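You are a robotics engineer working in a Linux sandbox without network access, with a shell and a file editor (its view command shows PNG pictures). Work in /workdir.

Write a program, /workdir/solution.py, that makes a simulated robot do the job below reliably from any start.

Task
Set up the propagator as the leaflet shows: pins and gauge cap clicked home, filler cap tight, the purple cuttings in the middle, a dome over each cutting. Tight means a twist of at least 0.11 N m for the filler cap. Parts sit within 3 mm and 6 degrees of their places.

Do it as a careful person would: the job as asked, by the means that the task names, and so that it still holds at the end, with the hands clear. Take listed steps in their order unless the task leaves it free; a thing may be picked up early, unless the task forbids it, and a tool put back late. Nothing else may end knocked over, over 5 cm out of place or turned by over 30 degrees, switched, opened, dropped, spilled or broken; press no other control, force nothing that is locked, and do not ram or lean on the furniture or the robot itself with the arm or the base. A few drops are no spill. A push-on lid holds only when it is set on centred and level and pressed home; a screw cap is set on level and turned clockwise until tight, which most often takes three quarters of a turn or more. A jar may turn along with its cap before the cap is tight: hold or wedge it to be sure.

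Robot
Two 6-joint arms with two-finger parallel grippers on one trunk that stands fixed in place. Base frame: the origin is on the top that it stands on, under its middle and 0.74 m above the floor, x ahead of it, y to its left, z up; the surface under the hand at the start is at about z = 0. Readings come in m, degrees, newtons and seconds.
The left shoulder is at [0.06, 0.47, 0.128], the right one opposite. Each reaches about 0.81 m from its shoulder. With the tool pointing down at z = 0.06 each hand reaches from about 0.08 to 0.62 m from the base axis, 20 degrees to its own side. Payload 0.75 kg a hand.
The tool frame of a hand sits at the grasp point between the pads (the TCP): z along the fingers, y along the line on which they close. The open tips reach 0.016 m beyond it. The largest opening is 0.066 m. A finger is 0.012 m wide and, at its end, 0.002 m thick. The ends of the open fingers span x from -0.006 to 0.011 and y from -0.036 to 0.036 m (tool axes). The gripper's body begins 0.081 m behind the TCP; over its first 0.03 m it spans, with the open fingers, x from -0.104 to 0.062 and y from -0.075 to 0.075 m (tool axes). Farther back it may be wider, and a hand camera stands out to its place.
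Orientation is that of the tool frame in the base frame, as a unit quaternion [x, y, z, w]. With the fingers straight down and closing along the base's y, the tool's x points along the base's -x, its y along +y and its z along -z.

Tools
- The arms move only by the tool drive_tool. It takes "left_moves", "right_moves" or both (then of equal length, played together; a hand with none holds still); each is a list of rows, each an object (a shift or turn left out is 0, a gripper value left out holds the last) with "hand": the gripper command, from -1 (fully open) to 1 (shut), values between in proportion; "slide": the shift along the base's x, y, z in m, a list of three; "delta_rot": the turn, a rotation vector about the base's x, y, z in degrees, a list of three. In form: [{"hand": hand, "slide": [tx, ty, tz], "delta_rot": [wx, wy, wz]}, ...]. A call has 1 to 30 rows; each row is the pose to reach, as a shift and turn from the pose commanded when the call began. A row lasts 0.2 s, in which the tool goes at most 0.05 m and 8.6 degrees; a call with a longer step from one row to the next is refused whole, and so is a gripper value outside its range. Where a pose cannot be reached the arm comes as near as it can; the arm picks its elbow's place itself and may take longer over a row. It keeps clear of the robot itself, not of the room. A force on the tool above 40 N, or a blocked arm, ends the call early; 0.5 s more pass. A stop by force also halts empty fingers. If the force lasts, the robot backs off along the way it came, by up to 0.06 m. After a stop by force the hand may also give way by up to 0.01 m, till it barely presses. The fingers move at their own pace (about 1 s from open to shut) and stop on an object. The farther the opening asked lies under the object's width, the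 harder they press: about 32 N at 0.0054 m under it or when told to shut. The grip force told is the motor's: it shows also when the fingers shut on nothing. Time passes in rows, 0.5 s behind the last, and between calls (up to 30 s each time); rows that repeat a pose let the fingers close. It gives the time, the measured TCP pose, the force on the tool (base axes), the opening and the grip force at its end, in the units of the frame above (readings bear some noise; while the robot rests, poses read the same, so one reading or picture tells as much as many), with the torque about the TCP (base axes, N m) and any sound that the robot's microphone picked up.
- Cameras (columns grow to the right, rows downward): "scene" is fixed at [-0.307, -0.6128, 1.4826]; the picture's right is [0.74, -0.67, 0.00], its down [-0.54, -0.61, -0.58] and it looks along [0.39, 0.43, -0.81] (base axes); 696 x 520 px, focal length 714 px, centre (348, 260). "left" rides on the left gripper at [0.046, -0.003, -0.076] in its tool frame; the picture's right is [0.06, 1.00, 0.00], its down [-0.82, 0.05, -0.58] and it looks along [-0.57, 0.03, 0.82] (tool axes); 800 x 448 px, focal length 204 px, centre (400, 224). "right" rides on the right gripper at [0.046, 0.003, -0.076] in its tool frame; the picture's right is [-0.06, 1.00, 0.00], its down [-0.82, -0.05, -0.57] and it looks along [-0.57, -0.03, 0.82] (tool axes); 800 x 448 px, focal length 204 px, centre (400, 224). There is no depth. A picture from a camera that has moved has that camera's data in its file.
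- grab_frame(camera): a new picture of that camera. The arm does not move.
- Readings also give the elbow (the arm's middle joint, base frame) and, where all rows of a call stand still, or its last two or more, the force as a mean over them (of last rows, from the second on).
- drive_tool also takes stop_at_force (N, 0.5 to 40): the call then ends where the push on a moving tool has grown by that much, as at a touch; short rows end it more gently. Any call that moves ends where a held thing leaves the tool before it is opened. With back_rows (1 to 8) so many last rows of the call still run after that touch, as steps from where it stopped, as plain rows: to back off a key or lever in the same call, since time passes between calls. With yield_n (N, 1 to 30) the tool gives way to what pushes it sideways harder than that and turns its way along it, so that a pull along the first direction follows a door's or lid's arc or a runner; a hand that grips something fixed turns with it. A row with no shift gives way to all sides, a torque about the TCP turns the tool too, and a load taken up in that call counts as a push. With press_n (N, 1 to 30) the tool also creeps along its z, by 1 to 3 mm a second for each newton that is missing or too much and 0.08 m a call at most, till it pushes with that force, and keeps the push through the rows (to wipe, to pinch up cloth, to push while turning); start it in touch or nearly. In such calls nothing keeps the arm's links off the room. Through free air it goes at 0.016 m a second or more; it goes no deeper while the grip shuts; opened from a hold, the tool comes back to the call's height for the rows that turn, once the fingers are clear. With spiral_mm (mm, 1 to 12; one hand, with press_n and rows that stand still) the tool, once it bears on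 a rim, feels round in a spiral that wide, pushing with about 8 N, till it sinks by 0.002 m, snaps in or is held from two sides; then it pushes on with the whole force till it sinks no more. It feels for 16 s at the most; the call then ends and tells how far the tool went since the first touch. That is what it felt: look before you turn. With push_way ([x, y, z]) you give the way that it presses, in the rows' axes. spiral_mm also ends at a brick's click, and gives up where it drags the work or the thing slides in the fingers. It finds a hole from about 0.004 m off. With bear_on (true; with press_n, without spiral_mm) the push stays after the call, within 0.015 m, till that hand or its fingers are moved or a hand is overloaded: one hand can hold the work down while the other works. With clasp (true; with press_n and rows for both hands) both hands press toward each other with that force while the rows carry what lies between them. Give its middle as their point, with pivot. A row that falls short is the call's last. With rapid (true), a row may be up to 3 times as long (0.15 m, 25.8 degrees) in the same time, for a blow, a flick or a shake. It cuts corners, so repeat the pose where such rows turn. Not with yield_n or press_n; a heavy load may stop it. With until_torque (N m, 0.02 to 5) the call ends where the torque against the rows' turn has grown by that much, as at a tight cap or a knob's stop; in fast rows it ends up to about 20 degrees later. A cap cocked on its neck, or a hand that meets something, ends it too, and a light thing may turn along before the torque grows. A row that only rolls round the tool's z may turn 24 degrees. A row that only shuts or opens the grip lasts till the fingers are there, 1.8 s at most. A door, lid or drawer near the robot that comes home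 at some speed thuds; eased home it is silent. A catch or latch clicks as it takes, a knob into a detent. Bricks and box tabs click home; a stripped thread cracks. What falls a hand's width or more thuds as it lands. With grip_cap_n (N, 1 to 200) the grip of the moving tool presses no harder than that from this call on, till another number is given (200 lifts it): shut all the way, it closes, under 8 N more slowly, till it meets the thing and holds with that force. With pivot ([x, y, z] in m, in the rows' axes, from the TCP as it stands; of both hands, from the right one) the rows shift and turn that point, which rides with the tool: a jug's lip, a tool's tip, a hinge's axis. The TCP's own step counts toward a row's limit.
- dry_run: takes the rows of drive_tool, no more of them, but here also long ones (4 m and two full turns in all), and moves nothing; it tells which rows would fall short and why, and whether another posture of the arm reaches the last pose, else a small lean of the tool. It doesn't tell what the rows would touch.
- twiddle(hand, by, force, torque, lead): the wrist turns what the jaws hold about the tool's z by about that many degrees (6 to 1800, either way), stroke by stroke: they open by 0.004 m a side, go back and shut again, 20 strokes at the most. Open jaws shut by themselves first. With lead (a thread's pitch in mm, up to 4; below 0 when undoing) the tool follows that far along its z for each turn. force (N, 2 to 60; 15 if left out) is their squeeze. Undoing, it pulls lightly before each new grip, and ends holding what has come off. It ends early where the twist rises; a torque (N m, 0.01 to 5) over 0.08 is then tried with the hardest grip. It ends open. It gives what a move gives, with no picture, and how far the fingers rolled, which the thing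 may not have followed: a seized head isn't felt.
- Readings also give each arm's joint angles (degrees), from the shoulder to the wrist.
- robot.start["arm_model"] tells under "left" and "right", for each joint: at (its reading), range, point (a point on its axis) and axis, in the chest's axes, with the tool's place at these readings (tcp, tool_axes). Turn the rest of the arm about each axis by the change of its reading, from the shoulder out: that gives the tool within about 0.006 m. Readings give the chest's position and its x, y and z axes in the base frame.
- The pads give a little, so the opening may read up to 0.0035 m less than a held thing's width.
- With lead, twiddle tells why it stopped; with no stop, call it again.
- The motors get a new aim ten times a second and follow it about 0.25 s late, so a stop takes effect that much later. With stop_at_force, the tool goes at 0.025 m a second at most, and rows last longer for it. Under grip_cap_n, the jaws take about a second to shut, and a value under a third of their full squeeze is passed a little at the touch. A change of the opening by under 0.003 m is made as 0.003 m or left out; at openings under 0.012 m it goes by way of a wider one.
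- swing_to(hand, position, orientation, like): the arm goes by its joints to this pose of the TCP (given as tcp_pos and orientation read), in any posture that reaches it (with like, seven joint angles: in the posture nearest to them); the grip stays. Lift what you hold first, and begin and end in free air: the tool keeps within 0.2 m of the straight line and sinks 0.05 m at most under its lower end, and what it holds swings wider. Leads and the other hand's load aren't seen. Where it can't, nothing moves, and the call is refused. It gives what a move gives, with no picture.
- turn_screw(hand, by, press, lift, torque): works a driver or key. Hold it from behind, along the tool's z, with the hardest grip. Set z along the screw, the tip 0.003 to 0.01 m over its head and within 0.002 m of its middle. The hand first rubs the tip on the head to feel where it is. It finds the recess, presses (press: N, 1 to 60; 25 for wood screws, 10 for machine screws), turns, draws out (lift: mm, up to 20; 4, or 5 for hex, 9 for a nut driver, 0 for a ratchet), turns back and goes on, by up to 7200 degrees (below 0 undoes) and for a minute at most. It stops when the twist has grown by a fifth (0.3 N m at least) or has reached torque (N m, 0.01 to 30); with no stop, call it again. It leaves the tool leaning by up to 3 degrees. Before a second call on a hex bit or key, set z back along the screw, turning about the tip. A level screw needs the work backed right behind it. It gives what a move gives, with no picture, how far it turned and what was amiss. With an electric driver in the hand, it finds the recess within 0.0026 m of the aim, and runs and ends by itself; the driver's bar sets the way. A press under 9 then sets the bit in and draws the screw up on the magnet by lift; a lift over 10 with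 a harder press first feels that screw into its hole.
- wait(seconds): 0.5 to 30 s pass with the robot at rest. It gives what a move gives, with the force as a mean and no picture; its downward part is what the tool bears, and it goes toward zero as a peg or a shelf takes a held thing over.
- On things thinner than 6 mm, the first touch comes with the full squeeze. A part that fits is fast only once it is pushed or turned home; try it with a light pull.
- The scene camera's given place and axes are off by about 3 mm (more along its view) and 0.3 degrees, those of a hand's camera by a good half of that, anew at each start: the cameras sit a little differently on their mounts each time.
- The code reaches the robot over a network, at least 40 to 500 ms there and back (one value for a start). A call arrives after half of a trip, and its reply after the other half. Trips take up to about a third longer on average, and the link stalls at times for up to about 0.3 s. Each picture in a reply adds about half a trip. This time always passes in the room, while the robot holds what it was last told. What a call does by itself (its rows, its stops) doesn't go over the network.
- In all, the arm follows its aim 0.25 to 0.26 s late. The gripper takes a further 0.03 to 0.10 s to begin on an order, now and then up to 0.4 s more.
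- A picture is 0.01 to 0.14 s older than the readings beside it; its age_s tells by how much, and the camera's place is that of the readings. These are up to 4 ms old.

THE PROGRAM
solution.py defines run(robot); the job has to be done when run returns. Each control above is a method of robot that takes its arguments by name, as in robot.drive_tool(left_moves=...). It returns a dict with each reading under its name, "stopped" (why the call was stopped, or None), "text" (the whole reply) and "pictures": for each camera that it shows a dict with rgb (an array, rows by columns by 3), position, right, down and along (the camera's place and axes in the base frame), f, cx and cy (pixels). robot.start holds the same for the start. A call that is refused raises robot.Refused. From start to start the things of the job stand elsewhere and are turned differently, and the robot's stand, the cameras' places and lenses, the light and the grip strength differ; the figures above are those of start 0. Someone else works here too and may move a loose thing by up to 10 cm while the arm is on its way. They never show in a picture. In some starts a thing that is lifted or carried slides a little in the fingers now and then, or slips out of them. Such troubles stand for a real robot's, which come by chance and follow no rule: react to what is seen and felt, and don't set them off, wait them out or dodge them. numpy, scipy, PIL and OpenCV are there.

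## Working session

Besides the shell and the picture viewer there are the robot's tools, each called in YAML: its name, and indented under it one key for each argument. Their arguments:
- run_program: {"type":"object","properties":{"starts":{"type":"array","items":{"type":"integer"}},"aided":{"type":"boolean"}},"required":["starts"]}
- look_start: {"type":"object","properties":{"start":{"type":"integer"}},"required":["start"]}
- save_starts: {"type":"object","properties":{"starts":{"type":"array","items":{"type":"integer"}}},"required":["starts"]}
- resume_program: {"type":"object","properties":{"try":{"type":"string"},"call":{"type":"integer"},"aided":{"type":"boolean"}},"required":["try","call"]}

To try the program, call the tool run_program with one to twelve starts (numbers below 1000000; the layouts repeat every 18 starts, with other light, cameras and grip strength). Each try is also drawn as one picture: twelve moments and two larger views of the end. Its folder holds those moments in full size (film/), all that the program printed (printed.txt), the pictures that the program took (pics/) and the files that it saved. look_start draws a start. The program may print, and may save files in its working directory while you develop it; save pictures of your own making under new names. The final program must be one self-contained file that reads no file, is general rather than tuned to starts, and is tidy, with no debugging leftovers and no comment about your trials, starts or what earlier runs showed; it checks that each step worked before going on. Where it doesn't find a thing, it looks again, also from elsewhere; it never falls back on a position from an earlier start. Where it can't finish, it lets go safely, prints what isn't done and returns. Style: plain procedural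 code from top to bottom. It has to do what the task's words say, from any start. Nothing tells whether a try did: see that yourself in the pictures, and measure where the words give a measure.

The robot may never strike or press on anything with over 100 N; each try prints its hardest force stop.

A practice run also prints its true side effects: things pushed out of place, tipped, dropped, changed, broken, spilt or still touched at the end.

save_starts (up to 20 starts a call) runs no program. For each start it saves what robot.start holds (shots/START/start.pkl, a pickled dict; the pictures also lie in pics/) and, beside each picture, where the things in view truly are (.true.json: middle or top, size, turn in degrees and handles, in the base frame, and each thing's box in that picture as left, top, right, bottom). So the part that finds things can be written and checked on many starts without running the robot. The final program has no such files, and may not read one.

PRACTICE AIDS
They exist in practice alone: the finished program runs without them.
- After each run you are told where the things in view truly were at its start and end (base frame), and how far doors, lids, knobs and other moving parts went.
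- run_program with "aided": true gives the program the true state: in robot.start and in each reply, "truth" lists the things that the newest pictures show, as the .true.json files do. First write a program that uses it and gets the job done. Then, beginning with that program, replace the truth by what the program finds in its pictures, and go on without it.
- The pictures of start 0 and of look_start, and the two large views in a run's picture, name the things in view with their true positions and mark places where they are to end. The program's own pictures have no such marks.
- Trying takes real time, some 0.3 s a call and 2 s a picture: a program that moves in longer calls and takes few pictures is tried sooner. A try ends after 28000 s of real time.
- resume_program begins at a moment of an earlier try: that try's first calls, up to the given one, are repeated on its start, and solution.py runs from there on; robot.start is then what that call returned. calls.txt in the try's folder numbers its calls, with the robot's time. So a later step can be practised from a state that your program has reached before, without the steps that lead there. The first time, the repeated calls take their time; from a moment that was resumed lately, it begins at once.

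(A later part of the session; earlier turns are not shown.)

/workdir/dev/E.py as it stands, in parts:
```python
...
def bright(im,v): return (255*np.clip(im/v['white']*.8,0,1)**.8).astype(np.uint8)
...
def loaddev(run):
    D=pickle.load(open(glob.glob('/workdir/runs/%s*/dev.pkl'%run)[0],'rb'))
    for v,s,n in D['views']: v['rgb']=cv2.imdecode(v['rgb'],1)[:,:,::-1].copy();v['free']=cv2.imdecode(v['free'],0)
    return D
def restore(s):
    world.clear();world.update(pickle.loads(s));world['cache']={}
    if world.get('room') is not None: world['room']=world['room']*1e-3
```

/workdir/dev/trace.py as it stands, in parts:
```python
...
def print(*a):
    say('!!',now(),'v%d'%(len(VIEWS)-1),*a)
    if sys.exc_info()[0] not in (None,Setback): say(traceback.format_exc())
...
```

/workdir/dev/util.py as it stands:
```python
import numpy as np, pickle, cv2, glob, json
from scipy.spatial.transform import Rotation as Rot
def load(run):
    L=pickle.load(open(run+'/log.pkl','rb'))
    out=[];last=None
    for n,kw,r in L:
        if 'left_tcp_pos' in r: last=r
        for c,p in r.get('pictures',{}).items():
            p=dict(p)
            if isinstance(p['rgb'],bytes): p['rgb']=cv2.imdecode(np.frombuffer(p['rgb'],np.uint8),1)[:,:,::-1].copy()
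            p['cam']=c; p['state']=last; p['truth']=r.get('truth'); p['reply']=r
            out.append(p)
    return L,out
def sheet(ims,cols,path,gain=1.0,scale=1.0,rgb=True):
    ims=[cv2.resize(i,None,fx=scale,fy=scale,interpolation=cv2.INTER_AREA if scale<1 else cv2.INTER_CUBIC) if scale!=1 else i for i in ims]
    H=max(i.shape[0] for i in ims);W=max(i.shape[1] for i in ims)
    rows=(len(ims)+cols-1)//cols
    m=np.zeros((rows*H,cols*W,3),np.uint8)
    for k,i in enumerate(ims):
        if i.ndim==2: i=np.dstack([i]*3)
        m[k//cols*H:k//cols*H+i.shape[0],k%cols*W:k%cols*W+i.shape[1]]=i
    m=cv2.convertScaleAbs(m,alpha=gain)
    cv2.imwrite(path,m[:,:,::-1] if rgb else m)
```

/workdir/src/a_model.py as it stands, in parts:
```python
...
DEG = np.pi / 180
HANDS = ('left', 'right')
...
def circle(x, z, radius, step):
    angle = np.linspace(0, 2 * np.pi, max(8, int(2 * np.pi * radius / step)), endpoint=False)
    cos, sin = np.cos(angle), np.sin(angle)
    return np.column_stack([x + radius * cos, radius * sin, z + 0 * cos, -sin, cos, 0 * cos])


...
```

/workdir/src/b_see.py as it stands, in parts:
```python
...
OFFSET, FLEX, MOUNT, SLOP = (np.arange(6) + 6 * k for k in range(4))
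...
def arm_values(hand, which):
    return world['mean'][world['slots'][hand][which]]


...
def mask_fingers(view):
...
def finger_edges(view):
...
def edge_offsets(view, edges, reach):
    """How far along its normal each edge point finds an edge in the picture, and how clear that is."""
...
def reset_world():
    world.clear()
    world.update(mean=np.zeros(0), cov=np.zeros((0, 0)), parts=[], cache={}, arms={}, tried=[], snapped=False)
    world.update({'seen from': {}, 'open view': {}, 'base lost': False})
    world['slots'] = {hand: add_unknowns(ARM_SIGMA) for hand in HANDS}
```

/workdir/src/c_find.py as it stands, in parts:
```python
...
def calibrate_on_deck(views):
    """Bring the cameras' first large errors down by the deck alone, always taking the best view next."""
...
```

```bash
cd /workdir/dev; export OPENBLAS_NUM_THREADS=1; grep -h -E "^(PARTS|ARM|  left|  right|CAL)" ../runs/030_start36/out.txt | cut -c1-1200; cat > t50.py <<'E'
from E import *
for run in sys.argv[1:]:
    D=loaddev(run)
    for k in list(D['cps'])[:1]+list(D['cps'])[-1:]:
        restore(D['cps'][k])
        print(run,k)
        for h in HANDS: print(' ',h,arm_values(h,OFFSET)/DEG,arm_values(h,FLEX)/DEG,arm_values(h,MOUNT)[:3]*1e3,arm_values(h,MOUNT)[3:]/DEG)
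E
python t50.py 030_start36 030_start32 030_start34 030_start35; python show.py 030_start36 3 640 0:deck,trough,pin,pot 1:deck,trough,pin,pot 2:deck,trough,pin,pot 3:deck,trough,pin,pot 4:deck,trough,pin,pot 5:deck,trough,pin,pot 6:deck,trough,pin,pot,tube,float 7:deck,trough,pin,pot,tube,float 8:deck,trough,pin,pot,tube,float 9:deck,trough,pin,pot,tube,float 10:deck,trough,pin,pot,tube,float 11:deck,trough,pin,pot,tube,float
```

```text
PARTS dome@[468 161  46] q1.00; dome@[474 249  46] q1.00; dome@[474 321  46] q1.00; trough@[347 168  30] q1.00; dome@[456  72  46] q1.00; pin@[167 -69   8] ax[-1.   -0.06 -0.02] q0.99; pin@[ 143 -148    8] ax[-0.76 -0.65 -0.02] q0.99; filler cap@[284 503   8] q0.99; cutting@[493 390  51] q0.98; cutting@[329 429  53] q0.98; cutting@[ 94 285  49] q0.97; cutting@[263 427  53] q0.96; pot@[104 -61  20] q0.94; pot@[500 -15  20] q0.91; gauge cap@[357 537  11] ax[-0.97 -0.25  0.01] q0.91; float@[ 401 -134   48] q0.91; pot@[387 -68  20] q0.87; deck@[232 191  13] q0.85; pot@[528 -89  20] q0.69; tube@[ 481 -186   36] q0.42; MISSING []
030_start36 91
  left [-0.05 -0.27  0.59 -0.73 -0.47  0.19] [ 0.    0.03 -0.17  0.07  0.06  0.  ] [ 0.75  0.98 -1.17] [-0.    0.23  0.05]
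  right [-0.35 -1.2  -0.29  0.89  1.59  2.44] [0.   0.02 0.04 2.55 2.43 0.  ] [-0.36 -2.23  6.77] [-0.44 -0.23 -1.19]
030_start36 1915
  left [-0.06 -0.12 -0.51 -0.74 -0.43  0.15] [ 0.    0.    0.11 -0.05 -0.08  0.  ] [ 0.74  0.99 -1.12] [0.01 0.23 0.05]
  right [-0.53 -1.61 -0.03  0.87  1.32  2.2 ] [0.   0.08 0.03 2.15 2.3  0.  ] [-0.55 -2.6   6.27] [-0.83  0.06 -1.24]
030_start32 91
  left [-1.46  0.    0.98  4.15 -2.98 -2.98] [ 0.   -0.01 -0.15 -0.45  0.15  0.  ] [-1.68  1.94  3.18] [-0.05  0.08 -0.18]
  right [-0.9   0.03  0.09  3.03 -2.23 -4.78] [ 0.   -0.01 -0.11  0.06  0.17  0.  ] [-1.35  0.98  5.74] [0.   0.11 0.03]
030_start32 1154
  left [-1.39 -0.14  0.57  4.09 -2.93 -2.88] [ 0.    0.03 -0.04 -0.13 -0.17  0.  ] [-1.67  1.95  3.17] [-0.04  0.07 -0.18]
  right [-0.89 -0.06 -0.12  3.03 -2.23 -4.78] [ 0.   -0.   -0.05  0.06  0.12  0.  ] [-1.35  0.99  5.7 ] [0.01 0.13 0.03]
030_start34 91
  left [ 0.38 -0.25  0.39 -1.14  0.93  0.45] [ 0.    0.01 -0.05 -0.12  0.04  0.  ] [ 1.81  0.96 -1.98] [ 0.08 -0.11 -0.09]
  right [ 0.04 -0.56  0.28 -0.15  0.49 -1.42] [ 0.    0.03  0.01 -0.1  -0.16  0.  ] [-0.62  1.46  0.74] [-0.    0.07 -0.02]
030_start34 1039
  left [ 0.37 -0.25  0.16 -1.14  0.91  0.44] [ 0.    0.01  0.01 -0.08  0.    0.  ] [ 1.82  0.96 -2.  ] [ 0.09 -0.11 -0.1 ]
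  right [ 0.09 -0.57  0.61 -0.2   0.48 -1.36] [ 0.    0.04 -0.08  0.02 -0.08  0.  ] [-0.6   1.43  0.77] [-0.01  0.05 -0.03]
030_start35 91
  left [ 0.37 -0.04 -0.35 -0.56  1.75  1.75] [ 0.   -0.    0.09  0.08 -0.07  0.  ] [-1.77 -0.22  0.85] [ 0.03 -0.08  0.  ]
  right [ 1.44  0.91 -0.85 -3.49  0.6  -1.32] [ 0.   -0.05  0.11 -0.12 -0.09  0.  ] [ 0.13  0.57 -2.13] [ 0.04 -0.02  0.12]
030_start35 1108
  left [ 0.34 -0.01 -0.19 -0.55  1.78  1.71] [0.   0.   0.03 0.09 0.04 0.  ] [-1.8  -0.22  0.89] [ 0.04 -0.07  0.  ]
  right [ 1.38  0.9  -0.81 -3.46  0.62 -1.37] [ 0.   -0.05  0.1  -0.04 -0.06  0.  ] [ 0.13  0.59 -2.13] [ 0.06 -0.02  0.13]
```

View /workdir/v/a.png

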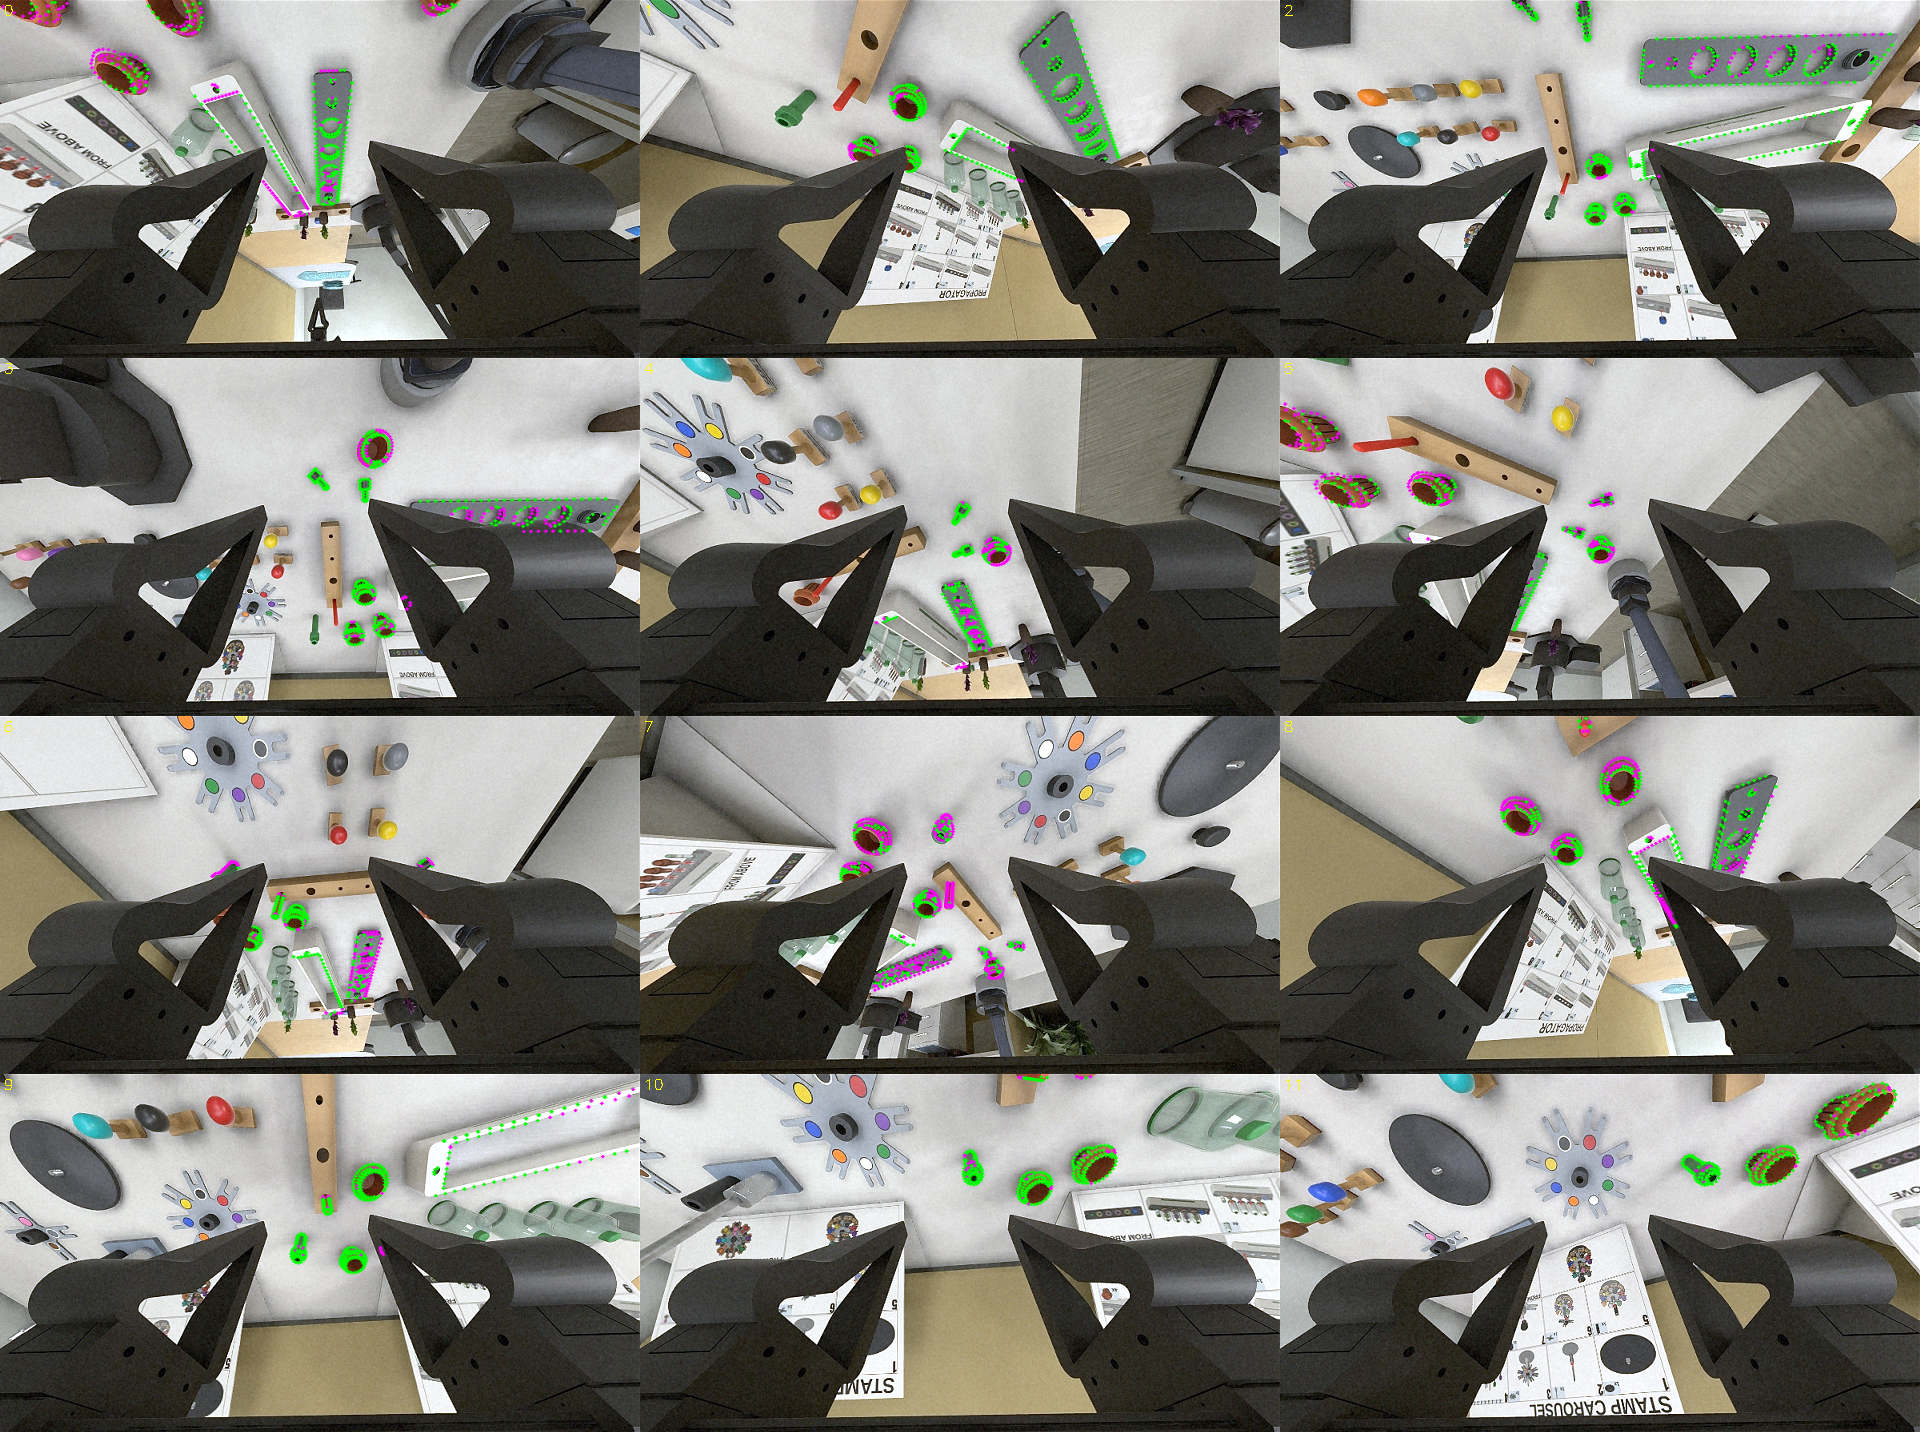

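```bash
cd /workdir/dev; export OPENBLAS_NUM_THREADS=1; cat > t51.py <<'E'
from E import *
run=sys.argv[1]
D=loaddev(run);reset_world();V=[v[0] for v in D['views'][:28]]
for v in V: mask_fingers(v)
_m=match
def st(h): return '%s %s %s %s'%(arm_values(h,OFFSET)/DEG,arm_values(h,FLEX)/DEG,arm_values(h,MOUNT)[:3]*1e3,arm_values(h,MOUNT)[3:]/DEG)
def match(view,part=None,reaches=(3,2,1.5,1.5),least=0.0,rough=True):
    s=_m(view,part,reaches,least,rough)
    if least and view['hand']=='right' and s: print([k for k,v in enumerate(V) if v is view],part['kind'] if part else 'fingers','%.2f'%s,st(view['hand']))
    return s
for view in V:
    match(view, None, (10, 5, 2, 1.5) if view is V[0] or view['hand'] != last else (2, 1.5), least=0.6)
    last = view['hand']
for v in V: mask_fingers(v)
calibrate_on_deck(V)
E
python t51.py 030_start36; python t51.py 030_start32 | tail -22
```

```text
[0] fingers 0.97 [0. 0. 0. 0. 0. 0.] [0. 0. 0. 0. 0. 0.] [-0.45 -1.62  6.67] [-0.03 -0.08 -1.  ]
[1] fingers 0.94 [0. 0. 0. 0. 0. 0.] [0. 0. 0. 0. 0. 0.] [-0.46 -1.89  6.74] [-0.19 -0.12 -1.1 ]
[2] fingers 0.95 [0. 0. 0. 0. 0. 0.] [0. 0. 0. 0. 0. 0.] [-0.46 -2.02  6.77] [-0.29 -0.14 -1.15]
[3] fingers 0.93 [0. 0. 0. 0. 0. 0.] [0. 0. 0. 0. 0. 0.] [-0.45 -2.11  6.75] [-0.33 -0.15 -1.18]
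[4] fingers 0.96 [0. 0. 0. 0. 0. 0.] [0. 0. 0. 0. 0. 0.] [-0.44 -2.14  6.78] [-0.33 -0.15 -1.19]
[5] fingers 0.95 [0. 0. 0. 0. 0. 0.] [0. 0. 0. 0. 0. 0.] [-0.45 -2.18  6.81] [-0.35 -0.16 -1.2 ]
[6] fingers 0.67 [0. 0. 0. 0. 0. 0.] [0. 0. 0. 0. 0. 0.] [-0.42 -2.16  6.8 ] [-0.33 -0.19 -1.19]
[7] fingers 0.89 [0. 0. 0. 0. 0. 0.] [0. 0. 0. 0. 0. 0.] [-0.44 -2.15  6.79] [-0.31 -0.16 -1.18]
[8] fingers 0.94 [0. 0. 0. 0. 0. 0.] [0. 0. 0. 0. 0. 0.] [-0.44 -2.19  6.8 ] [-0.33 -0.16 -1.2 ]
[9] fingers 0.93 [0. 0. 0. 0. 0. 0.] [0. 0. 0. 0. 0. 0.] [-0.45 -2.2   6.81] [-0.34 -0.16 -1.2 ]
[10] fingers 0.84 [0. 0. 0. 0. 0. 0.] [0. 0. 0. 0. 0. 0.] [-0.46 -2.18  6.83] [-0.34 -0.17 -1.19]
[11] fingers 0.94 [0. 0. 0. 0. 0. 0.] [0. 0. 0. 0. 0. 0.] [-0.46 -2.19  6.83] [-0.35 -0.16 -1.19]
[0] fingers 0.95 [0. 0. 0. 0. 0. 0.] [0. 0. 0. 0. 0. 0.] [-1.4   1.16  5.72] [-0.    0.22  0.03]
[1] fingers 0.95 [0. 0. 0. 0. 0. 0.] [0. 0. 0. 0. 0. 0.] [-1.45  1.28  5.83] [0.14 0.19 0.1 ]
[2] fingers 0.98 [0. 0. 0. 0. 0. 0.] [0. 0. 0. 0. 0. 0.] [-1.43  1.24  5.84] [0.16 0.16 0.11]
[3] fingers 0.97 [0. 0. 0. 0. 0. 0.] [0. 0. 0. 0. 0. 0.] [-1.43  1.23  5.82] [0.16 0.16 0.12]
[4] fingers 0.95 [0. 0. 0. 0. 0. 0.] [0. 0. 0. 0. 0. 0.] [-1.39  1.2   5.76] [0.15 0.16 0.11]
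[5] fingers 0.98 [0. 0. 0. 0. 0. 0.] [0. 0. 0. 0. 0. 0.] [-1.4   1.19  5.72] [0.15 0.18 0.1 ]
[6] fingers 0.98 [0. 0. 0. 0. 0. 0.] [0. 0. 0. 0. 0. 0.] [-1.41  1.19  5.74] [0.14 0.17 0.09]
[7] fingers 0.98 [0. 0. 0. 0. 0. 0.] [0. 0. 0. 0. 0. 0.] [-1.42  1.17  5.74] [0.14 0.18 0.09]
[8] fingers 0.93 [0. 0. 0. 0. 0. 0.] [0. 0. 0. 0. 0. 0.] [-1.41  1.15  5.73] [0.13 0.17 0.08]
[9] fingers 1.00 [0. 0. 0. 0. 0. 0.] [0. 0. 0. 0. 0. 0.] [-1.41  1.16  5.73] [0.13 0.16 0.08]
[10] fingers 0.98 [0. 0. 0. 0. 0. 0.] [0. 0. 0. 0. 0. 0.] [-1.4   1.16  5.7 ] [0.13 0.17 0.08]
[11] fingers 0.98 [0. 0. 0. 0. 0. 0.] [0. 0. 0. 0. 0. 0.] [-1.39  1.14  5.71] [0.12 0.16 0.07]
```

```bash
cd /workdir/dev; export OPENBLAS_NUM_THREADS=1; cat > t52.py <<'E'
import E
from E import *
run=sys.argv[1]
D=loaddev(run);reset_world();V=[v[0] for v in D['views'][:28]]
for v in V: mask_fingers(v)
def st(h): return '%s %s %s %s'%(arm_values(h,OFFSET)/DEG,arm_values(h,FLEX)/DEG,arm_values(h,MOUNT)[:3]*1e3,arm_values(h,MOUNT)[3:]/DEG)
def ov(v):
    e=finger_edges(v);off,cl=edge_offsets(v,e,1.5);S=5;c=np.array([400,205]);W,H=1900,560
    M=np.array([[S,0,W/2-S*c[0]],[0,S,H/2-S*c[1]]]);im=bright(cv2.warpAffine(v["rgb"],M,(W,H),flags=cv2.INTER_CUBIC)*2.,v)
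    for u,o,k in zip(e['pixels'],off,cl): cv2.circle(im,tuple(np.round((u*S+M[:,2])*16).astype(int)),28,(0,255,0) if k>.5 and abs(o)<1 else (255,0,255),-1,cv2.LINE_AA,4)
    return im
ims=[ov(V[10])]
for view in V:
    match(view, None, (10, 5, 2, 1.5) if view is V[0] or view['hand'] != last else (2, 1.5), least=0.6)
    last = view['hand']
ims+=[ov(V[10]),ov(V[20])]
print([v['opening'] for v in V], V[0]['f'],V[0]['centre'],V[20]['f'])
print(V[0]['mount'],V[20]['mount'])
sheet(ims,1,'/workdir/v/a.png')
for v in V: mask_fingers(v)
_m=E.match
def m2(view,part=None,reaches=(3,2,1.5,1.5),least=0.0,rough=True):
    s=_m(view,part,reaches,least,rough)
    if least and view['hand']=='right' and s: print([k for k,v in enumerate(V) if v is view],part['kind'] if part else 'fingers','%.2f'%s,st(view['hand']))
    return s
E.match=m2
calibrate_on_deck(V)
E
python t52.py 030_start36
```

```text
[0.066, 0.066, 0.066, 0.066, 0.066, 0.066, 0.066, 0.066, 0.066, 0.066, 0.066, 0.066, 0.066, 0.066, 0.066, 0.066, 0.066, 0.066, 0.066, 0.066, 0.066, 0.066, 0.066, 0.066, 0.066, 0.066, 0.066, 0.066] 203.6 [399.5 223.5] 203.6
[[-0.06 -0.82 -0.57  0.05]
 [ 1.   -0.05 -0.03  0.  ]
 [-0.   -0.57  0.82 -0.08]
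 [ 0.    0.    0.    1.  ]] [[ 0.06 -0.82 -0.58  0.05]
 [ 1.    0.05  0.04 -0.  ]
 [-0.   -0.58  0.82 -0.08]
 [ 0.    0.    0.    1.  ]]
[0] deck 0.77 [-0.69 -0.91 -0.04  0.37  1.74  1.39] [ 0.   -0.06 -0.   -0.    0.02  0.  ] [-0.46 -2.19  6.83] [-0.35 -0.16 -1.19]
[1] deck 0.83 [ 0.47 -1.04 -0.02 -0.81  1.83  2.68] [ 0.   -0.07 -0.01  0.66 -0.03  0.  ] [-0.47 -2.19  6.8 ] [-0.35 -0.15 -1.19]
[4] deck 0.85 [ 0.37 -1.22 -0.3  -0.7   1.89  2.57] [ 0.   -0.02  0.    0.65  0.13  0.  ] [-0.47 -2.19  6.8 ] [-0.35 -0.15 -1.19]
[6] deck 0.68 [-0.08 -1.44 -0.5   0.12  2.01  2.3 ] [0.   0.03 0.05 0.75 0.39 0.  ] [-0.47 -2.17  6.8 ] [-0.33 -0.14 -1.19]
[5] deck 0.95 [-0.03 -1.54 -0.59  0.06  1.98  2.39] [0.   0.04 0.08 0.79 0.63 0.  ] [-0.48 -2.14  6.78] [-0.32 -0.13 -1.18]
[2] deck 0.68 [-0.03 -1.42 -0.64  0.16  1.37  2.4 ] [0.   0.01 0.18 0.87 1.27 0.  ] [-0.5  -2.2   6.75] [-0.36 -0.11 -1.2 ]
[3] deck 0.64 [ 0.   -1.31 -0.79  0.11  1.48  2.42] [ 0.   -0.    0.19  0.92  1.41  0.  ] [-0.49 -2.22  6.77] [-0.37 -0.12 -1.2 ]
[7] deck 0.49 [ 0.   -1.31 -0.79  0.11  1.48  2.42] [ 0.   -0.    0.19  0.92  1.41  0.  ] [-0.49 -2.22  6.77] [-0.37 -0.12 -1.2 ]
[8] deck 0.54 [-0.1  -1.22 -0.87  0.1   1.32  2.22] [0.   0.   0.2  1.27 1.2  0.  ] [-0.49 -2.2   6.76] [-0.36 -0.12 -1.2 ]
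```

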